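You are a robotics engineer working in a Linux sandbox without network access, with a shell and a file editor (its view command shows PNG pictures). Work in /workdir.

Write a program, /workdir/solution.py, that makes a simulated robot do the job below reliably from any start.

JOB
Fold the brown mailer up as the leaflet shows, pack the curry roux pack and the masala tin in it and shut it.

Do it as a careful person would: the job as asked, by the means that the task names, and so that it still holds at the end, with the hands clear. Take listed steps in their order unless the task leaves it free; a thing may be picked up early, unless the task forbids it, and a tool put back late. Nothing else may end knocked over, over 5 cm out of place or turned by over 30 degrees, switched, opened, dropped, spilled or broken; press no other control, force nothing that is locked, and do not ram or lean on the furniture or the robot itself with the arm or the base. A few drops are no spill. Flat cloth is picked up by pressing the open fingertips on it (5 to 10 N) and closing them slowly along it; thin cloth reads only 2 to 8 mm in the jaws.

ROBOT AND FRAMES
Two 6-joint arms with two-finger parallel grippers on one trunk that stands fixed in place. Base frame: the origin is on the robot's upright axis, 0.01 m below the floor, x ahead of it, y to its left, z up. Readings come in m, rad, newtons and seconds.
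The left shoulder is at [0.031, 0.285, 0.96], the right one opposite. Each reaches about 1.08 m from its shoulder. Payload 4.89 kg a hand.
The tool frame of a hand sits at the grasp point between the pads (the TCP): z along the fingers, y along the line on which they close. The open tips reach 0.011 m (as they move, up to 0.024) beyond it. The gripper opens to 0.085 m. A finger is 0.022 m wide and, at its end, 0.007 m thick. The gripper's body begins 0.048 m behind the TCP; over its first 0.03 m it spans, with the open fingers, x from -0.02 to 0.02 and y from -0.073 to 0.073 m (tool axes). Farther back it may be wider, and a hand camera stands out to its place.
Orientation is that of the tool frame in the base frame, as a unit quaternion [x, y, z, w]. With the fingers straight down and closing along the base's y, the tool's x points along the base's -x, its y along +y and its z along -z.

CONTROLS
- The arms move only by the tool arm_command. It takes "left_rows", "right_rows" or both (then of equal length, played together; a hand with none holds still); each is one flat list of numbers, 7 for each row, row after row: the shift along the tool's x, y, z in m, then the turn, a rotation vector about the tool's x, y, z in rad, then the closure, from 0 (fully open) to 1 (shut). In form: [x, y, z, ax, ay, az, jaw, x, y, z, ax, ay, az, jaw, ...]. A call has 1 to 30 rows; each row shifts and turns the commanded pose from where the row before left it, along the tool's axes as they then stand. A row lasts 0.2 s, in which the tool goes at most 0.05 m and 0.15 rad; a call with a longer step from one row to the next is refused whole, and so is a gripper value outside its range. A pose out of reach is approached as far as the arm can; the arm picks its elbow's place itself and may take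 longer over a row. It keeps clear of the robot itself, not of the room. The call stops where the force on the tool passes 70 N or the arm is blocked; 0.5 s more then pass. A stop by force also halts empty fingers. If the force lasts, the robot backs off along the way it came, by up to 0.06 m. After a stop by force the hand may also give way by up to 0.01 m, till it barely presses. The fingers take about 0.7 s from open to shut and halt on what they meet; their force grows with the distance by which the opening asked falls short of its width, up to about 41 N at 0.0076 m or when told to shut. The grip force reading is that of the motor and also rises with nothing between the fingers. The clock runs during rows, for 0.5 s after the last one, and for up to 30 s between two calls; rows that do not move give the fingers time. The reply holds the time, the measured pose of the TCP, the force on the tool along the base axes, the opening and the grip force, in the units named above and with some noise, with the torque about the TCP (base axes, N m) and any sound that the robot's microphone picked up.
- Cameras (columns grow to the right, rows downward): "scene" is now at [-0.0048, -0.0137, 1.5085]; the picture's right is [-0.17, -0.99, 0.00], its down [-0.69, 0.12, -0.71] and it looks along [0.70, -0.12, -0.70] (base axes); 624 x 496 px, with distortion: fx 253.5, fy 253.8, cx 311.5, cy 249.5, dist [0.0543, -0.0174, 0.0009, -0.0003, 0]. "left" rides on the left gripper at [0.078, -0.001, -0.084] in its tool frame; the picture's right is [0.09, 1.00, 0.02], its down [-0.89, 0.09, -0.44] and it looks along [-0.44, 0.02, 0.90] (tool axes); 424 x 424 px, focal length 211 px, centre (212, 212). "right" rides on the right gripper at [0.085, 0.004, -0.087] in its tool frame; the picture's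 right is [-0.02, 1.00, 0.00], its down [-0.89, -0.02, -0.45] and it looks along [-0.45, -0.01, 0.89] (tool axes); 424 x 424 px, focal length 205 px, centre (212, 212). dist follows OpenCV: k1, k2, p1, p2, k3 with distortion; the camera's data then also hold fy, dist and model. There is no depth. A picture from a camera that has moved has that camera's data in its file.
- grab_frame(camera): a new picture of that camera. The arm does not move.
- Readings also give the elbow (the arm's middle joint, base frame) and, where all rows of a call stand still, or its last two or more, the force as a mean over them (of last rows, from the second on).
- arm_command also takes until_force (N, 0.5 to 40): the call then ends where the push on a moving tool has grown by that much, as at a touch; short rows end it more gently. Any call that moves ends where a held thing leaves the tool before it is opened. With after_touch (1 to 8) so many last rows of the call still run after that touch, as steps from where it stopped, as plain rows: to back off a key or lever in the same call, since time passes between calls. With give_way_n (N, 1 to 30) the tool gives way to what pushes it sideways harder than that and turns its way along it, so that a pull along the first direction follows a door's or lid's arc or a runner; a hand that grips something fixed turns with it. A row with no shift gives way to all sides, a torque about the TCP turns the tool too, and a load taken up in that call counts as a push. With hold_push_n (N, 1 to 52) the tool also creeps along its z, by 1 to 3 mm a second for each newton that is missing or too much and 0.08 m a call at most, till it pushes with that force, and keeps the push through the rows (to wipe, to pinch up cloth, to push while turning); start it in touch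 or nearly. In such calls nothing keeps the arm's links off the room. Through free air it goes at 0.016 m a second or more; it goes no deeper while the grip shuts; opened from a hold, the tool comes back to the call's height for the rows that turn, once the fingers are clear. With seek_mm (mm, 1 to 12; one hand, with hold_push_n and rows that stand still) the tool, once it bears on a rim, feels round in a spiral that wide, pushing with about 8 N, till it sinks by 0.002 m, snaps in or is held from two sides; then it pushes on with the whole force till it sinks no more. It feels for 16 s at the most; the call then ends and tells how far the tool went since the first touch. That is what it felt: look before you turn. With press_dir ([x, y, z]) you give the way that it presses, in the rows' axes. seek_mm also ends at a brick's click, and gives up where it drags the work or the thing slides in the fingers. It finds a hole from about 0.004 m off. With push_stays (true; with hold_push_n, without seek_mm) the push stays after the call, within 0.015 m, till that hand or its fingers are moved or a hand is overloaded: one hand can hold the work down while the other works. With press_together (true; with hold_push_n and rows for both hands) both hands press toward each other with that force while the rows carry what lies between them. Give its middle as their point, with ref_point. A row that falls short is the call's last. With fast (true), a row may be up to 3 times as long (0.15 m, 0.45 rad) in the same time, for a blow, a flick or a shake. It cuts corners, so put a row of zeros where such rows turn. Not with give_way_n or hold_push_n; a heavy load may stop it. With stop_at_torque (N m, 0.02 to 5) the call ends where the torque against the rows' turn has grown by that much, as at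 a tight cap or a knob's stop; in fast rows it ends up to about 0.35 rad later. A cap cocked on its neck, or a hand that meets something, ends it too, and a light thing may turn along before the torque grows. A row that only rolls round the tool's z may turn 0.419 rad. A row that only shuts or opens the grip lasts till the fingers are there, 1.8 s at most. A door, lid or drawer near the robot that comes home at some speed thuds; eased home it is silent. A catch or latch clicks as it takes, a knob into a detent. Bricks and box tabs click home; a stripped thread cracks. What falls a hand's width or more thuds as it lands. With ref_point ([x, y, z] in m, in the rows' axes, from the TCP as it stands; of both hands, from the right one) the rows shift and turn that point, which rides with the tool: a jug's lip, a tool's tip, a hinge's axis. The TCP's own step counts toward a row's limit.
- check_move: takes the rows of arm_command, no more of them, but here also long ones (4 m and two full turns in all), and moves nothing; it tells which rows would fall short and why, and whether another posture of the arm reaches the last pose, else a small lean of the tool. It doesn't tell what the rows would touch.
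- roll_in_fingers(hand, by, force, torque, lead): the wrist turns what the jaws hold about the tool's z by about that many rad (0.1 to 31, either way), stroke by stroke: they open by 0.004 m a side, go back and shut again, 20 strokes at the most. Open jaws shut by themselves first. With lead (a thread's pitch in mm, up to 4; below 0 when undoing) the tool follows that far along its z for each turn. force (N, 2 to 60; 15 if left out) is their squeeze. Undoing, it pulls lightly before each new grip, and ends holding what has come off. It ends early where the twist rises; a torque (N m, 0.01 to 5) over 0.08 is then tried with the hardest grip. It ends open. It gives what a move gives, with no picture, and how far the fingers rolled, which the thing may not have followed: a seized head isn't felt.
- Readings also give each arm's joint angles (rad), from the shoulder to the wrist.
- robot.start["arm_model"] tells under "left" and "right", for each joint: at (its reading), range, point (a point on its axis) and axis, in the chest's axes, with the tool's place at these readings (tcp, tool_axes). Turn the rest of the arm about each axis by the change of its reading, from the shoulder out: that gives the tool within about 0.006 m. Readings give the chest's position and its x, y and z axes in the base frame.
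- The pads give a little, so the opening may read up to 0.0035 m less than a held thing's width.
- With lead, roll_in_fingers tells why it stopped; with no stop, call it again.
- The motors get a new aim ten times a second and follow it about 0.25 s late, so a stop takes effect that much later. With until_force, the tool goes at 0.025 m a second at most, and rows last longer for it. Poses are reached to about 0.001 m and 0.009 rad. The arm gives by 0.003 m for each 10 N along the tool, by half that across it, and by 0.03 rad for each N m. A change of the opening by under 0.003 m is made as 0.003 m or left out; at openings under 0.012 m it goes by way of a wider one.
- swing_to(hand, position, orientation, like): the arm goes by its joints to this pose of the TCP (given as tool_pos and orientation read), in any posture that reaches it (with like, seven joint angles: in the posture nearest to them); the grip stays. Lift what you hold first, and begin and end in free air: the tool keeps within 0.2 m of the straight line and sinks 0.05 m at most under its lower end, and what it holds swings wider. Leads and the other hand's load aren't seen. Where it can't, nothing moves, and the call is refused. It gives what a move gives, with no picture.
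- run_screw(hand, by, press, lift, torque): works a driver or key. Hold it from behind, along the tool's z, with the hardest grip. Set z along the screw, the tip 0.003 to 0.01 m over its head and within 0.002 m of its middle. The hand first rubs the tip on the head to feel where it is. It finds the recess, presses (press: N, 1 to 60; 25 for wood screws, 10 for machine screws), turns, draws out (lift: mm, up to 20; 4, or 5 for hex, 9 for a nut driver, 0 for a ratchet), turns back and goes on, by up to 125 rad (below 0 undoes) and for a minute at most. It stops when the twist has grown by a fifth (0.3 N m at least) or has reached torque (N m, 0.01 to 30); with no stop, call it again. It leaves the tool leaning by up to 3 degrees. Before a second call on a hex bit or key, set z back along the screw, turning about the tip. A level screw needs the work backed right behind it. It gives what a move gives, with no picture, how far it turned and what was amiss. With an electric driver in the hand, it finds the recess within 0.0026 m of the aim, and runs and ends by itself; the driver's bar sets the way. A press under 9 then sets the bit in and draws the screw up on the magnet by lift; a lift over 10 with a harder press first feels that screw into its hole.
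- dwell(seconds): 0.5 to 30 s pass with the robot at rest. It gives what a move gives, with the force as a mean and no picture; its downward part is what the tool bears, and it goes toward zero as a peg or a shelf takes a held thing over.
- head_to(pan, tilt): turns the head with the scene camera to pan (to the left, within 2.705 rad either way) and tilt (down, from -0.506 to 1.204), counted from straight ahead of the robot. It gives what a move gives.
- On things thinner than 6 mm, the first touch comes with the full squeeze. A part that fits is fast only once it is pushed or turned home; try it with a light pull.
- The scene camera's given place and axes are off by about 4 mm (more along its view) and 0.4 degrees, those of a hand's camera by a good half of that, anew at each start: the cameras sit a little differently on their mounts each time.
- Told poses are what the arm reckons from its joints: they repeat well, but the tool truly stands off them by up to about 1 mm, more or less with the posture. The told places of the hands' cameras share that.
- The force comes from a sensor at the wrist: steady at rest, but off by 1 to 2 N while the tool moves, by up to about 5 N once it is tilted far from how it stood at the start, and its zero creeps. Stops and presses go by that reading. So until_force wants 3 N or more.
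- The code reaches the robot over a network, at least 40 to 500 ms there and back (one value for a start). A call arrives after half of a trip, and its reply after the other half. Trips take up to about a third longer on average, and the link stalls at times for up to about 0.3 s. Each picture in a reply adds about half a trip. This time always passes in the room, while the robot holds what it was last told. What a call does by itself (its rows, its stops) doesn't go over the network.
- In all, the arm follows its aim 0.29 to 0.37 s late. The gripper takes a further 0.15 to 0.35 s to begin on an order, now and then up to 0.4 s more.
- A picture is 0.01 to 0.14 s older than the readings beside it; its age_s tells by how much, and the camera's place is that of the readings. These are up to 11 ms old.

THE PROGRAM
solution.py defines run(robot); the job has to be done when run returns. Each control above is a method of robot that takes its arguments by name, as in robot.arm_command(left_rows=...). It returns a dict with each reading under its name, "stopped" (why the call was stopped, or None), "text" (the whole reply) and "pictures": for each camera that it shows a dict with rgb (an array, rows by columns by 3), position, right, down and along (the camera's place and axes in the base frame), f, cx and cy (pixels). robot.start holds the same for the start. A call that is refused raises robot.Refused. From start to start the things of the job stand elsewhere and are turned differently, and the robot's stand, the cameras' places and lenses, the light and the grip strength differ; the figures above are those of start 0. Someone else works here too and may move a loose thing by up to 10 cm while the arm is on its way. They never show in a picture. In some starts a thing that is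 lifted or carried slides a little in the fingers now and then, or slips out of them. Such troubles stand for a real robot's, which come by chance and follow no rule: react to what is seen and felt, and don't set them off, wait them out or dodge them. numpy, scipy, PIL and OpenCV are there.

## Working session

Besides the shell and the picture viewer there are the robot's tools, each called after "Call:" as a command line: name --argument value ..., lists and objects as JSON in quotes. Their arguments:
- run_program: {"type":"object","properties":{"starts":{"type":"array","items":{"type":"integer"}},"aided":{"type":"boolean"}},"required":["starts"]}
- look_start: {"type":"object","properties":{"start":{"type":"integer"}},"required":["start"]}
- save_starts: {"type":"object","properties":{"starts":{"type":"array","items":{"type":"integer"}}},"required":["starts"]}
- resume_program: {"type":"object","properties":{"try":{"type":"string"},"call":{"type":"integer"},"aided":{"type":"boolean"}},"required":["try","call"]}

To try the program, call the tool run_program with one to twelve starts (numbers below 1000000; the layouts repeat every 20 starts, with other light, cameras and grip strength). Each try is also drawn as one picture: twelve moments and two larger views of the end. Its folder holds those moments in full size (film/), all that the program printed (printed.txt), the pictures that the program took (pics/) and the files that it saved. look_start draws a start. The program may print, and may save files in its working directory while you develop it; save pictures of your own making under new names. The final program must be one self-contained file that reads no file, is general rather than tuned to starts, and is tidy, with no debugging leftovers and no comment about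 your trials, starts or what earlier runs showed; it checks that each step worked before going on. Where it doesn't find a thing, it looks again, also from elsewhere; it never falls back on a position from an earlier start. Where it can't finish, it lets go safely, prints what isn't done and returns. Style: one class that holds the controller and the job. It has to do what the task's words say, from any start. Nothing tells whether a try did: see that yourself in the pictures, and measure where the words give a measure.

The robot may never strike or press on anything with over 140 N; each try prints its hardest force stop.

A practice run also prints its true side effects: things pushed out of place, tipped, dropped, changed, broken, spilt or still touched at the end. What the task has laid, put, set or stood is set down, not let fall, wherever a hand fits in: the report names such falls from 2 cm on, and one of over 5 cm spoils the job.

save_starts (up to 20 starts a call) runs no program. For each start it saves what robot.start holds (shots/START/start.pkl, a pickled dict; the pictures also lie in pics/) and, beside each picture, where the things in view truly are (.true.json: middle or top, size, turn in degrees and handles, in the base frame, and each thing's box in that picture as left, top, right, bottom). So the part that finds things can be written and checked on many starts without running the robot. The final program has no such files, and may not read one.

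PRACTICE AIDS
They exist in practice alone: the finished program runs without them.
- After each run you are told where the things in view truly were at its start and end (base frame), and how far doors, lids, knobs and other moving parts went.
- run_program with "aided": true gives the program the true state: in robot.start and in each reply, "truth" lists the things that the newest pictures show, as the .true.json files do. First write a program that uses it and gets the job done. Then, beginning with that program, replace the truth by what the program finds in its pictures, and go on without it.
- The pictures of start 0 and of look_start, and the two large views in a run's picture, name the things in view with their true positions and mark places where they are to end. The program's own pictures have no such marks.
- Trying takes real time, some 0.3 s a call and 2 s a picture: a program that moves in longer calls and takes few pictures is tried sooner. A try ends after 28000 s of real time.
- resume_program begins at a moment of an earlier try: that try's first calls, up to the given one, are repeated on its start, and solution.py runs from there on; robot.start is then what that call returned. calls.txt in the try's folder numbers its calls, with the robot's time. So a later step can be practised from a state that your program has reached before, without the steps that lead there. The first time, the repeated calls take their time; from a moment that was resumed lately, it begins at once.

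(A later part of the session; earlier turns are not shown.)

```bash
cd /workdir && cat dev/p_1ctl.py dev/p_3fold.py
```

```text
class Packer:
    """The controller of both arms and the job."""

    def __init__(self, robot):
        self.robot = robot
        self.state = robot.start
        self.origin, self.axes = AHEAD, np.eye(3)
        self.gap = {hand: min(85.0, self.opening(hand)) for hand in HANDS}
        self.aim = {hand: self.measured(hand) for hand in HANDS}
        self.heard = ""
        self.pressing = set()
        self.angles = dict.fromkeys(PANELS, 0.0)
        self.mounts, self.palettes = dict.fromkeys(MOUNT_ERROR, np.zeros(6)), {}
        self.views, self.edge, self.spot = [], None, AHEAD
        self.holder, self.last_seen = None, {PACK: [], TIN: []}

    # ------------------------------------------------------------------ arms

    def measured(self, hand):
        """The TCP's position and axes in the base frame."""
        return (1000 * np.array(self.state[hand + "_tool_pos"]),
                Rotation.from_quat(self.state[hand + "_orientation"]).as_matrix())

    def local(self, point, axes):
        return (point - self.origin) @ self.axes, self.axes.T @ axes

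    def eased(self, hand, point, axes, gap):
        """A waypoint in free air, drawn in as far as the arm's reach asks."""
        return self.local(within(hand, self.origin + self.axes @ point, self.axes @ axes), axes)[0], axes, gap

    def place(self, hand):
        return self.local(*self.measured(hand))[0]

    def aimed(self, hand):
        """The hand's last waypoint: position, axes and opening."""
        return (*self.local(*self.aim[hand]), self.gap[hand])

    def force(self, hand):
        return np.array(self.state[hand + "_contact_force"]) @ self.axes

    def opening(self, hand):
        return 1000 * self.state[hand + "_opening"]

    def move(self, paths, step=40.0, **options):
        """Take hands through waypoints (position, axes, opening); False if the robot stopped early."""
        tracks = {hand: [self.aimed(hand)] for hand in paths}
        for k in range(max(map(len, paths.values()))):
            legs = {}
            for hand, path in paths.items():
                (p0, r0, g0), (p1, r1, g1) = tracks[hand][-1], path[min(k, len(path) - 1)]
                legs[hand] = p0, r0, g0, p1 - p0, Rotation.from_matrix(r0.T @ r1).as_rotvec(), g1 - g0
            count = 1 + int(max(max(np.linalg.norm(leg[3]) / step, np.linalg.norm(leg[4]) / 0.145)
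                                for leg in legs.values()))
            for hand, (p0, r0, g0, shift, swing, widen) in legs.items():
                tracks[hand] += [(p0 + t * shift, r0 @ Rotation.from_rotvec(t * swing).as_matrix(), g0 + t * widen)
                                 for t in np.arange(1, count + 1) / count]
        for first in range(0, len(tracks[hand]) - 1, 30):
            parts = {hand: track[first:first + 31] for hand, track in tracks.items()}
            rows = {hand + "_rows": [float(x) for (p0, r0, _), (p1, r1, gap) in zip(part, part[1:])
                                     for x in (*(p1 - p0) @ r0 / 1000, *Rotation.from_matrix(r0.T @ r1).as_rotvec(),
                                               np.clip(1 - gap / 85, 0, 1))]
                    for hand, part in parts.items()}
            self.state = self.robot.arm_command(**rows, **options)
            self.heard += self.state["text"]
            short = self.state["stopped"] or "out of reach" in self.state["text"]
            for hand, part in parts.items():
                point, axes, self.gap[hand] = part[-1]
                self.aim[hand] = self.origin + self.axes @ point, self.axes @ axes
                if short or "hold_push_n" in options:
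                    self.aim[hand] = self.measured(hand)
            if self.state["stopped"] and "until_force" not in options:
                raise Trouble(f"a move was stopped: {self.state['stopped']}")
            if short:
                return False
        return True

    def go(self, hand, *path, **options):
        return self.move({hand: path}, **options)

    def shifted(self, hand, shift, gap=None):
        point, axes, now = self.aimed(hand)
        return point + shift, axes, now if gap is None else gap

    def feel(self, hand):
        """The force on a hand at rest."""
        self.go(hand, *[self.aimed(hand)] * 3)
        return self.force(hand)

    def press(self, hand, newtons):
        """Bear down on what lies just under the fingertips, and keep that up."""
        down = (-self.aim[hand][1][2]).tolist()
        self.go(hand, *[self.aimed(hand)] * 9, hold_push_n=newtons, push_stays=True, press_dir=down)
        self.pressing.add(hand)

    def wait(self, seconds):
        self.state = self.robot.dwell(seconds=seconds)
        self.heard += self.state["text"]

    def travel(self, goals, height=120.0):
        """Take hands through free air to waypoints: up to a clear height, across, and down."""
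        bearing = self.pressing & set(goals)
        if bearing:
            self.pressing -= bearing
            self.move({hand: [self.shifted(hand, 30 * W)] * 2 for hand in bearing}, step=12)
            self.aim.update({hand: self.measured(hand) for hand in bearing})
        paths = {}
        for hand, goal in goals.items():
            now = self.aimed(hand)
            level = max(height, min(CLEAR, max(now[0][2], goal[0][2])))
            start, end = raised(now, level), raised(goal, level)
            first, last = (wrap(heading(self.axes @ r[:, 0]) - 180 + 20 * SIDE[hand]) for r in (start[1], end[1]))
            halfway = (start[0] + end[0]) / 2, turn(W, (last - first) / 2) @ start[1], goal[2]
            path = start, halfway, end, raised(goal, min(level, goal[0][2] + 10)), goal, goal
            paths[hand] = [self.eased(hand, *waypoint) if waypoint[0][2] > 200 else waypoint for waypoint in path]
        self.move(paths)
        self.aim.update({hand: self.measured(hand) for hand in goals})
        astray = {hand: path[-1:] for hand, path in paths.items() if np.linalg.norm(self.place(hand) - path[-1][0]) > 1}
        if astray:
            self.move(astray)

    # --------------------------------------------------------------- folding

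    def inset(self, points):
        """How far points of the base frame lie behind the table's near edge."""
        return (points - self.edge[0]) @ self.edge[1]

    def out(self, hand):
        """The way along the mailer's length toward this hand's side."""
        return U * SIDE[hand] * np.sign(self.axes[1, 0])

    def side(self, hand):
        """The sign with which the panels on this hand's side are named."""
        return int(self.out(hand)[0])

    def expect(self, angles, slack, outlook=ABOVE):
        """Let go, and see that these creases stay folded to within `slack` of their angles."""
        self.angles.update(angles)
        self.let_go()
        self.locate(*angles, outlook=outlook)
        for name, angle in angles.items():
            if self.angles[name] < angle - slack:
                raise Trouble(f"the crease {name} stands at {self.angles[name]:.0f} degrees")

    def pin(self, hand, point, lean=15):
        """Shut fingertips just over this point of the base frame."""
        out = SIDE[hand] * V
        back = np.interp(stretch(hand, point), (REACH - 30, REACH + 120), (0, 40))
        point, axes = self.local(point + 4 * W, tool(out, (out, lean), (-U, back)))
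        return against(point, W, axes)

    def parked(self, hand):
        return self.pin(hand, self.spot + 280 * SIDE[hand] * V + 160 * W)

    def slide(self, hand, shift):
        """Drag what lies just under the fingertips over the table."""
        self.press(hand, 15)
        self.go(hand, self.shifted(hand, 1.15 * shift @ self.axes), step=14, hold_push_n=15, push_stays=True,
                press_dir=(-self.aim[hand][1][2]).tolist())
        self.travel({hand: self.shifted(hand, 100 * W)})

    def make_room(self, hand, name):
        """Slide a thing aside if the blank would sweep it along as it is turned."""
        for _ in range(5):
            thing = self.find(hand, name)
            ahead, aside, _ = (thing.top - self.spot) * SIDE[hand]
            lack = np.sqrt(max(0, (SWEEP + thing.length / 2) ** 2 - ahead ** 2)) - aside
            if lack < 0:
                return
            self.travel({hand: self.pin(hand, thing.top, 0)})
            self.slide(hand, min(lack + 15, 130) * SIDE[hand] * V)
        raise Trouble(f"the {name} would not slide aside")

    def shove(self, shift):
        """Slide the flat blank under a fingertip without turning it."""
        start = self.origin + self.axes @ MIDDLE + CARD * W - 30 * U
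        hand = "left" if start[1] > 0 else "right"
        shift = shift * min(1, 130 / np.linalg.norm(shift))
        self.approach({hand: self.pin(hand, start), OTHER[hand]: self.parked(OTHER[hand])})
        self.slide(hand, shift)
        self.origin = self.origin + shift

    def spin(self, angle):
        """Pin the flat blank's middle with one hand and push it round by an edge with the other, for one stroke."""
        middle, sense = self.origin + self.axes @ MIDDLE, np.sign(angle)
        angles = np.linspace(0, angle + 4 * sense, 3 + int(abs(angle) / 4))
        strokes = []
        for spot in vec((195, -72, 0), (-195, 72, 0), (103, 232, 0), (145, 132, 0)) * (sense, 1, 1):
            track = np.array([middle + turn(W, a) @ self.axes @ (spot - MIDDLE) for a in angles])
            inset = self.inset(track)
            snags = (np.minimum.accumulate(inset) < 10) & (np.gradient(inset) > 0) & (inset > -30)
            for hand in HANDS:
                count = np.cumprod(~snags & (stretch(hand, track) < REACH - 20)
                                   & (SIDE[hand] * (track - middle)[:, 1] > 50)).sum()
                strokes.append((count, hand, track[:count]))
        count, hand, track = max(strokes, key=lambda stroke: stroke[0])
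        if count < 3:
            raise Trouble("the blank cannot be turned")
        self.approach({hand: self.pin(hand, track[0], 0), OTHER[hand]: self.pin(OTHER[hand], middle + CARD * W, 20)})
        self.press(OTHER[hand], 8)
        self.go(hand, self.shifted(hand, -12 * W), step=1, until_force=3)
        self.go(hand, *[self.shifted(hand, (point - track[0]) @ self.axes - 2.5 * W) for point in track], step=6)
        self.travel({hand: self.shifted(hand, 130 * W) for hand in HANDS})
        self.axes = turn(W, angles[count - 1] - 4 * sense) @ self.axes
        self.origin = middle - self.axes @ MIDDLE

    def drag(self, hand, pivot, shift, angle):
        """Slide the held mailer so that its point `pivot` moves by `shift`, turning it about that point."""
        point, axes, gap = self.aimed(hand)
        start = self.origin + self.axes @ pivot
        frames = [(start + t * shift - turned @ pivot, turned)
                  for t in np.linspace(0, 1, 3 + int(abs(angle) / 6)) for turned in [turn(W, t * angle) @ self.axes]]
        self.go(hand, *[(*self.local(origin + turned @ point, turned @ axes), gap) for origin, turned in frames], step=15)
        self.origin, self.axes = frames[-1]

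    def carry(self, shift, angle, pivot=MIDDLE):
        """Slide the mailer round by its standing front wall, with the hand on whose side that wall passes."""
        halfway = turn(W, angle / 2) @ self.axes
        hand = "left" if halfway[1, 1] < 0 else "right"
        axes = tool(max(U, -U, key=lambda way: (halfway @ way) @ (SIDE[hand] * V - 2 * U)), (SIDE[hand] * U, 10))
        spot = vec(25 * SIDE[hand], -WALL_V, 38)
        self.approach({hand: tips(spot - 5 * V, axes, 50), OTHER[hand]: self.parked(OTHER[hand])})
        self.go(hand, *[tips(spot, axes)] * 3)
        self.drag(hand, pivot, shift, angle)
        self.go(hand, self.shifted(hand, 0, 50), self.shifted(hand, 80 * W, 50))

    def bring(self, way, inset, slack):
        """Turn the blank until `way` points at the robot, with its floor's middle this far behind the table's edge."""
        for _ in range(14):
            angle = wrap(180 - heading(self.axes @ way))
            shift = (self.spot + (inset - self.inset(self.spot) - MIDDLE @ way) * U - self.origin - self.axes @ MIDDLE) * LEVEL
            if abs(angle) < slack and abs(shift[0]) < slack + 4 and abs(shift[1]) < 40:
                return
            if self.angles["front"] > 65:
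                self.carry(shift, angle)
            elif np.linalg.norm(shift) > 40 or abs(angle) < slack:
                self.shove(shift)
            else:
                self.spin(angle)
            self.locate()
        raise Trouble("the blank would not slide into place")

    def hold_pose(self, hand, across, along=0.0, lean=25, near=V):
        """Shut fingertips just over the card, `across` toward the hand's own side and `along` toward the robot."""
        out = SIDE[hand] * np.cross(near, W)
        return against(across * out + along * near + (CARD + 3) * W, W, tool(out, (out, lean)))

    def under(self, near, length, angle):
        """The left fingertips beneath a wall that points at the robot and is folded up by `angle`."""
        left = np.cross(near, W)
        across = 45 if length < HEIGHT else np.interp(angle, (90, 130), (10, -45))
        hinge = WALL_V * near + across * left + CARD / 2 * W
        axes = tool(near, (near, np.interp(angle, (60, 150), (38, 0))), (left, np.interp(angle, (50, 90), (0, 20))))
        if angle < 52:
            return tips(swung(hinge, near, W, angle, length - 2)[0] + 20 * axes[:, 2], axes, at=(-11, 0))
        radius = min(length - 11, np.interp(angle, (90, 128, 158), (196, 56, 44)))
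        return against(*swung(hinge, near, W, angle, radius), axes)

    def lift_flap(self, near, length, angle, along):
        """Hold the floor down and fold the wall that hangs over the table's edge up from below."""
        start = self.under(near, length, -2)
        self.approach({"right": self.hold_pose("right", 0, along, near=near), "left": (start[0] + 35 * near, *start[1:])})
        self.press("right", 30)
        self.go("left", (start[0] + 8 * near, *start[1:]))
        self.sweep(near, length, -2, angle)

    def sweep(self, near, length, first, last):
        self.go("left", *[self.under(near, length, a) for a in np.linspace(first, last, 2 + abs(last - first) // 5)])

    def raise_front(self):
        self.bring(-V, 55, 9)
        self.lift_flap(-V, HEIGHT - 1, 158, -40)
        self.wait(15)
        self.sweep(-V, HEIGHT - 1, 158, 70)
        self.go("left", self.shifted("left", -15 * V))
        self.angles.update({("front ear", side): -18 for side in (1, -1)})
        self.expect({"front": 88}, 20)

    def raise_back(self):
        length = HEIGHT + LID + TUCK
        self.bring(V, max(90, self.inset(710 * U)), 4)
        self.lift_flap(V, length, 90, -8)
        self.sweep(V, length, 90, 25)
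        self.travel({"right": self.hold_pose("right", 145, 10, 42)}, height=50)
        self.press("right", 30)
        self.sweep(V, length, 25, 158)
        self.wait(15)
        self.sweep(V, length, 158, 70)
        self.go("left", self.shifted("left", 200 * U + 30 * W))
        self.angles.update({("back ear", side): -18 for side in (1, -1)})
        self.expect({"back": 88}, 20)

    def front_grip(self, hand, tilt=0.0, gap=0.0, up=0.0):
        """The fingers astride the front wall, with the box tipped back by `tilt`."""
        out, pivot, swing = self.out(hand), WALL_V * V, turn(U, -tilt)
        point = pivot + swing @ (45 * out - 2 * WALL_V * V + (36 + up) * W)
        return (*tips(point, swing @ tool(out, (out, 15)))[:2], gap)

    def hold_front(self, hand):
        """Hold the box down by its front wall, with the other hand ready at its own side."""
        other = OTHER[hand]
        out = self.out(other)
        self.approach({hand: self.front_grip(hand, gap=55, up=60), other: (190 * out - 30 * V + 120 * W, tool(out, (out, 35)), 0)})
        self.go(hand, *[self.front_grip(hand, gap=gap) for gap in (55, 25, 0, 0)], self.front_grip(hand, up=-3))
        self.holder = hand

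    def let_go(self):
        if self.holder:
            self.go(self.holder, *[self.front_grip(self.holder, gap=gap, up=up) for gap, up in ((0, 0), (40, 0), (40, 70))])
            self.holder = None

    def fold_ear(self, hand, end):
        """Push an ear round by its lower corner, so that its wall does not tip in instead."""
        out = self.out(hand)

        def behind(angle):
            height, radius, slant, lean = (np.interp(angle, (0, 45, 90, 170), values) for values in
                                           ((13, 16, 20, 22), (35, 38, 35, 38), (50, 46, 40, 40), (10, 2, -6, -17)))
            hinge = EAR_U * out + end * (WALL_V + height / 20) * V + height * W
            return against(*swung(hinge, out, -end * V, angle, radius), tool(out - end * V, (out, slant), (end * V, lean)))

        start = behind(-42)
        self.travel({hand: (start[0] + 60 * out, *start[1:])}, height=70)
        self.go(hand, *map(behind, np.linspace(-42, 168, 27)))
        self.wait(10)
        self.go(hand, *map(behind, np.linspace(168, 60, 9)))
        self.go(hand, self.shifted(hand, 50 * out))

    def fold_ears(self, hand):
        self.hold_front(OTHER[hand])
        for end in (1, -1):
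            self.fold_ear(hand, end)
        self.expect({(ear, self.side(hand)): 95 for ear in ("front ear", "back ear")}, 35)

    def beneath(self, hand, angle):
        """The fingertips under the free end of a side's panels, which stand up by `angle`."""
        out = self.out(hand)
        axes = tool(out, (out, 33))
        hinge = SIDE_U * out - np.interp(angle, (20, 50), (25, 35)) * V + CARD / 2 * W
        edge = swung(hinge, out, W, angle, HEIGHT + RIM + INNER - 1)[0]
        return tips(edge + 21 * axes[:, 2] + np.interp(angle, (14, 25), (6, 0)) * out, axes, at=(-11, 0))

    def lift_side(self, hand):
        """Tip the box back so that a finger gets under the side's panels."""
        holder, out = OTHER[hand], self.out(hand)
        self.hold_front(holder)
        self.drag(holder, 0 * V, 0 * V, wrap(heading(SHOULDER[holder] - self.origin) + 45 * SIDE[holder] - heading(self.axes @ V)))
        point, axes, _ = self.beneath(hand, 14)
        self.travel({hand: (point + 35 * out - 7 * V, axes, 0)}, height=70)
        self.go(holder, *[self.front_grip(holder, a) for a in np.linspace(0, 22, 7)])
        self.go(hand, (point - 7 * V, axes, 0), step=8)
        self.move({hand: [self.beneath(hand, a) for a in np.linspace(14, 20, 8)],
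                   holder: [self.front_grip(holder, a) for a in np.linspace(22, 0, 7)] + [self.front_grip(holder, up=-4)]})

    def square_back(self, hand):
        """Nudge the back wall upright, so that its ears' corners clear the side's rim."""
        out = self.out(hand)
        self.go(hand, *[against(*swung(across * out + WALL_V * V, V, W, angle, 150), tool(out, (out, 25), (V, 25)))
                        for angle, across in ((90, 240), (60, 200), (60, 40), (75, 40), (88, 40), (97, 40), (97, 40),
                                              (80, 40), (70, 40), (70, 200), (90, 240))], step=25)

    def roll_side(self, hand):
        """Hold a side wall up by its top corner, swing the inner wall down, and press its tab into the slot."""
        other, out = OTHER[hand], self.out(hand)
        top = SIDE_U * out + 2 * V + (HEIGHT + CARD / 2) * W

        def finger(point, lean=38):
            return tips(point - 4 * V, tool(out, (out, lean), (-V, 17)), at=(-11, 0))

        def outer(angle, radius):
            return finger(swung(top - HEIGHT * W, out, W, angle, radius)[0])

        def over(angle, radius):
            return finger(swung(top, W, -out, angle, radius)[0] + 1.5 * W, min(38, 90 - angle))

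        def inward(lean):
            return tool(-V, (-out, lean), (-V, 14))

        def inside(angle):
            radius, lean = (np.interp(angle, (120, 155), values) for values in ((48, 54), (35, 40)))
            return against(*swung(top - RIM * out * sin(min(angle, 90)), W, -out, angle, radius), inward(lean))

        def home(beyond, depth):
            return against(top - (RIM + CARD / 2 - beyond) * out - depth * W, -out, inward(40))

        self.go(hand, *[self.beneath(hand, a) for a in range(20, 71, 5)])
        self.go(hand, *[over(a, 45) for a in range(-10, 81, 10)], step=10)
        self.go(hand, over(50, 45), outer(60, 100), outer(40, 140), step=20)
        self.square_back(hand)
        self.go(hand, outer(30, 110), outer(35, 75), outer(38, 60), step=20)
        self.go(hand, *[outer(a, 57) for a in range(42, 88, 9)], outer(87, 72), step=6)
        self.go(hand, over(35, 15), over(50, 14), over(60, 13), step=3)
        self.press(hand, 18)
        self.let_go()
        self.travel({other: inside(35)}, height=130)
        self.go(other, *map(inside, range(40, 156, 5)))
        self.go(other, home(-10, 52), home(2, 47), home(9, 45), step=2)
        self.move({hand: [over(a, 13) for a in (68, 76, 84)], other: [home(9, depth) for depth in (47, 50, 53)]}, step=2)
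        self.press(hand, 28)
        self.go(other, home(-4, 52), home(-25, 30), home(-35, -40), step=15)
        self.travel({hand: self.shifted(hand, 60 * W + 40 * out)}, height=0)

    def fold_side(self, hand):
        self.heard = ""
        self.lift_side(hand)
        self.roll_side(hand)
        self.angles.update({(name, self.side(hand)): 90 for name in ("rim", "inner", "front ear", "back ear")}, front=89.5, back=89.5)
        self.expect({("outer", self.side(hand)): 90}, 12)
        if "click" not in self.heard:
            raise Trouble("a side's tab did not click into its slot")
```

```bash
cd /workdir && cat dev/p_2see.py dev/p_4pack.py dev/p_9tail.py
```

```text
    # ---------------------------------------------------------------- seeing

    def grab(self, *cameras):
        """New views from these cameras."""
        views = []
        for camera in cameras:
            shot = self.robot.grab_frame(camera=camera)["pictures"][camera]
            view = View(camera, cv2.GaussianBlur(np.float32(shot["rgb"]), (0, 0), 0.7) + 4,
                        1000 * vec(*shot["position"]), np.c_[shot["right"], shot["down"], shot["along"]],
                        vec(shot["f"], shot.get("fy", shot["f"])), vec(shot["cx"], shot["cy"]),
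                        shot.get("dist", np.zeros(5)), None)
            if camera not in self.palettes:
                self.palettes[camera] = palette(view, self.origin)
            views.append(tinted(remounted(view, self.mounts[camera]), *self.palettes[camera]))
        return views

    def search(self, views, radius, turns):
        """The origin and axes near the known ones at which the mailer fits best, and how much better that is."""
        cell, half, best, known = 4, 340, (-np.inf,), 0
        top = max(slab[:, 2].max() for slab in slabs(posed(0 * W, self.axes, self.angles)))
        centre = self.origin + 0.6 * max(0, top - HEIGHT / 2) * W
        cards = [sample(view.tints["card"], project(view, grid(centre, half + radius, cell))) for view in views]
        for angle in turns:
            axes = turn(W, angle) @ self.axes
            poses, scores = posed(self.origin, axes, self.angles), 0
            for view, card in zip(views, cards):
                def cast(points):
                    rays = points - view.position
                    level = view.position + rays * (centre - view.position)[2] / np.minimum(rays[:, 2:], -20)
                    return (level - centre + half)[:, 1::-1] / cell

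                mask = np.float32(silhouette(poses, (2 * half // cell + 1,) * 2, cast))
                scores += cv2.matchTemplate(card, 2 * mask - cv2.dilate(mask, np.ones((9, 9))), cv2.TM_CCORR)
            place = grid(self.origin, radius, cell)[np.unravel_index(scores.argmax(), scores.shape)]
            best = max(best, (scores.max(), place, axes), key=lambda fit: fit[0])
            known = scores[radius // cell, radius // cell] if angle == 0 else known
        return *best[1:], best[0] - known

    def refine(self, views, creases=(), height=0.0, mounts=()):
        """Fit the mailer's pose to its edges, and with it some creases, the table's height and cameras' mounts.

        Returns how many points of its silhouette then lie on an edge.
        """
        spread = vec(30, 30, height, 10, *[15] * len(creases), *[s for name in mounts for s in MOUNT_ERROR[name]])

        def state(scaled):
            change = scaled * spread
            angles = {**self.angles, **{name: self.angles[name] + d for name, d in zip(creases, change[4:])}}
            errors = dict(zip(mounts, change[4 + len(creases):].reshape(-1, 6)))
            return (self.origin + change[:3], turn(W, change[3]) @ self.axes, angles), errors

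        def scene(scaled):
            mailer, errors = state(scaled)
            poses = posed(*mailer)
            return [(remounted(view, errors[view.camera]) if view.camera in errors else view, poses) for view in views]

        def residuals(scaled):
            return np.concatenate([misses(*pair, *edges) for pair, edges in zip(scene(scaled), found)])

        scaled = np.zeros(len(spread))
        for radius in (7, 4, 2.5, 2.5):
            found = [outline(*pair, radius) for pair in scene(scaled)]
            for _ in range(2):
                weights = 1 / np.hypot(1, residuals(scaled) / (radius / 5))
                scaled = least_squares(lambda x: np.r_[weights * residuals(x), x], scaled, method="lm", ftol=0.01).x
        count = np.count_nonzero(np.abs(residuals(scaled)) < 1)
        (self.origin, self.axes, self.angles), errors = state(scaled)
        for name, error in errors.items():
            self.mounts[name] = self.mounts[name] + error
        return count

    def look(self, outlook, shift=0):
        """Views of the mailer from both hands; the right hand mirrors the left one's outlook."""
        goals, middle = {}, self.origin + self.axes @ MIDDLE + shift
        for hand in HANDS:
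            mirror = vec(1, SIDE[hand], 1)
            axes = tool(outlook.camera * mirror, (V * mirror, outlook.lean))
            goals[hand] = *self.local(middle + outlook.place * mirror - axes @ CAMERA, axes), 0
        self.travel(goals, CLEAR)
        return self.grab(*HANDS)

    def fit(self, creases, radius, swing):
        """Fit the mailer's pose, its loose walls and these creases to the last views; False if it fits badly."""
        def likelihood(angle):
            poses = posed(self.origin, self.axes, {**self.angles, name: angle})
            return cover(self.views, poses) - 0.7 * abs(angle - self.angles[name])

        locked = self.angles["inner", 1] == self.angles["inner", -1] == 90
        walls = [name for name in ("back", "front") if self.angles[name] and name not in creases and not locked]
        for radius, swing, step in ((radius, swing, 4), (48, 6, 2)):
            self.origin, self.axes, _ = self.search(self.views, radius, range(-swing, swing + 1, step))
        for names in (walls, walls + creases):
            self.origin, self.axes, _ = self.search(self.views, 24, (-2, 0, 2))
            self.refine(self.views, walls)
            for name in names:
                self.angles[name] = max(range(-31, 93 if name == "lid" else 131, 3), key=likelihood)
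        origin, axes, angles, fits = self.origin, self.axes, self.angles, []
        for shift in (0, 8, -8):
            self.origin, self.axes, self.angles = origin + shift * axes @ V, axes, angles
            fits.append((self.refine(self.views, walls + creases), self.origin, self.axes, self.angles))
        count, self.origin, self.axes, self.angles = max(fits, key=lambda fit: fit[0])
        return count > 150

    def locate(self, *creases, outlook=ABOVE):
        """Look where the mailer is now, and at what angles these creases stand."""
        for shift, radius, swing in ((0, 140, 40), (70, 300, 180), (-70, 300, 180)):
            self.views = self.look(outlook, shift * U) + self.grab("scene")
            if self.fit(list(creases), radius, swing):
                return
        raise Trouble("the mailer is not to be seen")

    def moved(self):
        """Whether a new look shows the mailer elsewhere than it was taken to be."""
        origin, axes = self.origin, self.axes
        self.locate()
        return np.linalg.norm(self.origin - origin) > 8 or abs(heading(axes.T @ self.axes @ U)) > 4

    def approach(self, goals, height=120.0):
        """Travel to waypoints at the mailer, making sure on the way that it has stayed where it was."""
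        self.travel({hand: raised(goal, height) for hand, goal in goals.items()}, height)
        if self.search(self.grab("scene"), 120, (-15, 0, 15))[2] > 300 and self.moved():
            raise Trouble("the mailer was moved")
        self.travel(goals, height)

    def survey(self):
        """Find the flat blank, the table's height and near edge, and how the cameras sit on their mounts."""
        for aside in (0, 250, -250):
            self.origin, self.axes = AHEAD + aside * V - MIDDLE, np.eye(3)
            self.mounts, self.palettes = dict.fromkeys(MOUNT_ERROR, np.zeros(6)), {}
            views = self.look(ABOVE) + self.grab("scene")
            self.origin, self.axes, _ = self.search(views, 320, range(-180, 180, 5))
            if self.refine(views, height=20, mounts=MOUNT_ERROR) > 200:
                break
        else:
            raise Trouble("no flat mailer is to be seen")
        middle = self.origin + self.axes @ MIDDLE
        hand = "left" if middle[1] > 0 else "right"
        above = self.pin(hand, middle + (CARD + 16) * W, 0)
        self.travel({hand: above, OTHER[hand]: self.parked(OTHER[hand])})
        if self.go(hand, self.shifted(hand, -40 * W), step=1, until_force=3):
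            raise Trouble("the table is not at the height that it seemed")
        self.origin = self.origin + (self.place(hand) - above[0] + 20) * W
        if self.moved():
            raise Trouble("the mailer was moved")
        views = self.views + self.look(ASLANT) + self.look(REVERSED)
        self.refine(views, mounts=MOUNT_ERROR)
        self.locate()
        self.edge = table_edge(self.views[-1], self.origin)
        self.spot = vec((90 - self.inset(0 * U)) / self.edge[1][0], 0, self.origin[2])

    def sight(self, name, *cameras):
        """The things like this one that the cameras show within the arms' reach, the likeliest first."""
        found = [fit for view in self.grab(*cameras) for fit in spotted(view, name, self.spot, 750)]
        return [thing for _, thing in sorted(found, key=lambda fit: fit[0])
                if self.inset(thing.top) > 0 and min(stretch(hand, thing.top) for hand in HANDS) < REACH + 170]

    def find(self, hand, name):
        """Look for a thing from the head, then closely with this hand's camera, if need be all over its side."""
        out = SIDE[hand] * V
        guesses = [thing.top for thing in self.sight(name, "scene", hand)] + self.last_seen[name]
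        for guess in guesses + [self.spot + ahead * U + aside * out for ahead in (250, 50) for aside in (150, 450)]:
            idle = {other: self.parked(other) for other in HANDS if other not in self.pressing}
            self.travel({**idle, hand: self.pin(hand, guess + 230 * W - 50 * out, 0)}, CLEAR)
            for thing in self.sight(name, hand):
                self.last_seen[name] = [thing.top]
                return thing
        raise Trouble(f"the {name} is not to be seen")

    # --------------------------------------------------------------- packing

    def face_robot(self):
        """Turn the box round, so that its open front is toward the robot."""
        goal = max(660, self.spot[0] - 20) * U
        for _ in range(4):
            shift, angle = (goal - self.origin) * LEVEL, -heading(self.axes @ V)
            if np.linalg.norm(shift) < 25 and abs(angle) < 10:
                return
            self.carry(shift, angle, 0 * V)
            self.locate()
        raise Trouble("the box would not turn round")

    def take(self, hand, name):
        """Grip a thing on the table lightly by its sides."""
        thing = self.find(hand, name)
        for _ in range(8):
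            far = stretch(hand, thing.top) - (REACH - 30)
            if far > 0:
                self.travel({hand: self.pin(hand, thing.top, 0)})
                self.slide(hand, min(far + 25, 130) * unit((SHOULDER[hand] - thing.top) * LEVEL))
                thing = self.find(hand, name)
                continue
            easy = turn(W, -20 * SIDE[hand]) @ -U
            camera = thing.along * np.sign(thing.along @ easy) if name == PACK else SIDE[hand] * V
            point, axes = self.local(thing.top - BITE * W, tool(camera))
            self.travel({hand: tips(point + 60 * W, axes, 80)}, 0)
            aimed, thing = thing, (self.sight(name, hand) or [self.find(hand, name)])[0]
            if np.linalg.norm(thing.top - aimed.top) < 4 and (name == TIN or abs(thing.along @ aimed.along) > cos(5)):
                break
        else:
            raise Trouble(f"the {name} does not stay within reach")
        self.go(hand, tips(point + 60 * W, axes, 80), tips(point + 30 * W, axes, 80))
        if not self.go(hand, tips(point, axes, 80), step=5, until_force=6):
            raise Trouble(f"the fingers met something beside the {name}")
        for gap in thing.width + np.arange(3, -20, -3.1):
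            self.go(hand, *[tips(point, axes, gap)] * 4)
            if self.opening(hand) - gap > 3.5:
                return
        raise Trouble(f"the fingers closed beside the {name}")

    def packed(self, name):
        """Whether the last look showed this thing in the box."""
        inside = self.origin + (grid(30 * W, 40, 2) * (1.8, 1, 1)) @ self.axes.T
        return any(np.mean(sample(view.tints[name], project(view, inside)) > 0) > 0.04 for view in self.views)

    def bring_over(self, hand, axes):
        """Carry the held thing low over the table to the box's side, and lift it over the wall."""
        out, gap, lifted = self.out(hand), self.gap[hand], self.shifted(hand, 14 * W)
        self.go(hand, lifted, step=5)
        self.go(hand, self.shifted(hand, max(0, 260 - lifted[0] @ out) * out), step=25)
        self.travel({hand: tips(260 * out - 25 * V + 24 * W, axes, gap)}, 0)
        self.go(hand, *[tips(across * out - 25 * V + up * W, axes, gap)
                        for across, up in ((185, 24), (185, OVER_RIM), (0, OVER_RIM))], step=25)

    def set_down(self, hand, point, axes):
        """Lower the held thing into the box, a little aside if a finger lands on a wall, and let it go."""
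        gap, width = self.gap[hand], self.opening(hand)
        for aside in (0, 5, -5):
            goal = tips(point + aside * V, axes, gap)
            self.go(hand, (goal[0] + (point[2] - OVER_RIM) * axes[:, 2], axes, gap), step=15)
            self.go(hand, goal, step=4, until_force=7)
            if (self.place(hand) - goal[0])[2] < 19:
                break
        else:
            raise Trouble("the fingers do not get into the box")
        self.go(hand, *[self.shifted(hand, 0, width + extra) for extra in (0, 4, 7.5, 7.5, 7.5)])
        self.go(hand, *[self.shifted(hand, -90 * axes[:, 2] - forward * V) for forward in (0, 20)], step=15)

    def pack(self, hand, name):
        """Put a thing into the box, which the other hand holds down; the tin goes on top of the pack."""
        if self.packed(name):
            return
        point, axes = (12 * W - 5 * V, tool(-U, (-V, 3))) if name == PACK else (25 * W, tool(-V))
        self.face_robot()
        self.hold_rim(OTHER[hand], -25, 12)
        self.take(hand, name)
        self.bring_over(hand, axes)
        self.set_down(hand, point, axes)
        self.locate()
        if not self.packed(name):
            raise Trouble(f"the {name} is not to be seen in the box")

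    # -------------------------------------------------------------- shutting

    def on_tuck(self, lid, tuck, radius):
        """Point and normal of the tuck flap's outer face at these angles of the two creases."""
        return swung(LID_HINGE + LID * (W * cos(lid) - V * sin(lid)), W, -V, lid + tuck, radius)

    def tuck_grip(self, hand, angle=0.0, gap=0.0, radius=24):
        """The fingers astride the tuck flap; past halfway the lid leans back, which keeps the wrist off the table."""
        out, lid = self.out(hand), np.interp(angle, (55, 105), (0, -28))
        point, normal = self.on_tuck(lid, angle, radius)
        return (*tips(point - CARD / 2 * normal + 15 * out, tool(out, (out, 15), (-V, lid + angle)))[:2], gap)

    def hold_tuck(self, hand):
        self.travel({hand: self.tuck_grip(hand, self.angles["tuck"], 70, 60)}, CLEAR + 20)
        self.go(hand, *[self.tuck_grip(hand, self.angles["tuck"], gap) for gap in (70, 35, 0, 0)])

    def fold_wing(self, hand):
        """Steady the lid by its tuck flap, and push a wing round."""
        other, out = OTHER[hand], self.out(hand)

        def behind(angle):
            axes = tool(out, (out, 55), (V, np.interp(angle, (0, 150), (0, -20))))
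            return against(*swung(LID_HINGE + WING_U * out + 58 * W, out, -V, angle, 41), axes)

        point, axes, _ = behind(-25)
        self.approach({hand: (point + 60 * out, axes, 0)}, height=0)
        self.hold_tuck(other)
        self.go(hand, *map(behind, np.linspace(-25, 170, 25)))
        self.wait(10)
        self.go(hand, *map(behind, np.linspace(170, 70, 9)))
        self.go(hand, self.shifted(hand, 50 * out))
        self.release_tuck(other, 0)
        self.expect({("wing", self.side(hand)): 100}, 20)

    def release_tuck(self, hand, angle):
        self.go(hand, *[self.tuck_grip(hand, angle, 35, radius) for radius in (24, 24, 80)])

    def hold_rim(self, hand, along=5, newtons=40):
        """Bear down on a side wall's outer corner, this far toward the lid from its middle."""
        out = self.out(hand)
        self.approach({hand: tips(89 * out + along * V + 70 * W, tool(out, (out, 22)), at=(-11, 0))})
        self.press(hand, newtons)

    def crease_tuck(self, hand):
        self.hold_rim(OTHER[hand])
        self.hold_tuck(hand)
        self.go(hand, *[self.tuck_grip(hand, a) for a in np.linspace(self.angles["tuck"], 105, 16)])
        self.wait(6)
        self.go(hand, *[self.tuck_grip(hand, a) for a in range(105, 55, -8)])
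        self.release_tuck(hand, 57)
        self.expect({"tuck": 56}, 20, BESIDE)

    def on_lid(self, hand, angle):
        """The fingertips on the lid's outer face."""
        out = self.out(hand)
        return against(*swung(LID_HINGE - 55 * out, W, -V, angle, 82), tool(out, (out, 15)))

    def crease_lid(self, hand):
        self.hold_rim(OTHER[hand])
        self.travel({hand: self.on_lid(hand, -15)}, CLEAR)
        self.go(hand, *[self.on_lid(hand, a) for a in range(-10, 86, 5)])
        self.wait(10)
        self.go(hand, *[self.on_lid(hand, a) for a in range(85, 29, -11)])
        self.expect({"lid": 51}, 15, BESIDE)

    def tuck_in(self, hand):
        """Back the box with one hand while the other curls the tuck flap in behind the front wall."""
        other, out = OTHER[hand], self.out(hand)

        def finger(lid, tuck):
            point, normal = self.on_tuck(lid, tuck, 37)
            return against(point - 55 * out, normal, tool(out, (out, 15), (-V, 30)))

        back = against(-62 * out + (WALL_V + CARD / 2) * V + 48 * W, V, tool(-out, (-out, 50), (V, 15)))
        self.approach({hand: finger(42, 50), other: (back[0] + 12 * V, *back[1:])}, 150)
        self.go(other, back, step=4)
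        for lid, tuck in ((51, 56), (56, 72), (52, 90), (46, 104), (45, 122), (54, 122), (63, 120), (65, 108)):
            self.go(hand, finger(lid, tuck), step=4)
        self.go(hand, self.shifted(hand, -20 * V), step=4)

    def press_lid(self, hand):
        self.travel({hand: self.on_lid(hand, 50)}, 160)
        self.go(hand, *[self.on_lid(hand, a) for a in range(50, 91, 4)])
        self.press(hand, 15)
        self.wait(10)
        self.travel({hand: self.shifted(hand, 80 * W)})
        self.wait(3)

    def shut(self, hand):
        self.tuck_in(hand)
        self.press_lid(hand)
        self.expect({"lid": 90, "tuck": 80}, 11, BESIDE)

    # --------------------------------------------------------------- the job

    def stand_clear(self):
        """Set down and let go of whatever the hands hold, and draw them back."""
        self.let_go()
        for hand in HANDS:
            if self.gap[hand] > 30 and self.opening(hand) - self.gap[hand] > 2:
                self.go(hand, self.shifted(hand, -100 * W), step=4, until_force=5)
        self.move({hand: [self.shifted(hand, -back * self.aimed(hand)[1][:, 2], min(85, self.opening(hand) + 8))
                          for back in (0, 0, 0, 60)] for hand in HANDS}, step=15)

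    def steps(self):
        return [("finding the mailer", self.survey),
                ("making room on the left", self.make_room, "left", PACK),
                ("making room on the right", self.make_room, "right", TIN),
                ("the front wall", self.raise_front),
                ("the back wall", self.raise_back),
                ("the first two ears", self.fold_ears, "left"),
                ("the other two ears", self.fold_ears, "right"),
                ("the first side", self.fold_side, "right"),
                ("the second side", self.fold_side, "left"),
                ("packing the " + PACK, self.pack, "left", PACK),
                ("packing the " + TIN, self.pack, "right", TIN),
                ("the lid's first wing", self.fold_wing, "right"),
                ("the lid's second wing", self.fold_wing, "left"),
                ("the tuck flap", self.crease_tuck, "right"),
                ("the lid's crease", self.crease_lid, "right"),
                ("shutting the lid", self.shut, "right")]

    def run(self):
        steps, failures = self.steps(), 0
        while steps and failures < 3:
            title, action, *arguments = steps[0]
            try:
                if failures:
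                    self.stand_clear()
                    self.locate()
                action(*arguments)
                steps, failures = steps[1:], 0
            except (Trouble, self.robot.Refused) as trouble:
                print(f"Trouble with {title}: {trouble}.")
                failures += 1
        if steps:
            self.stand_clear()
            print("Not done:", ", ".join(step[0] for step in steps))

def run(robot):
    Packer(robot).run()
```

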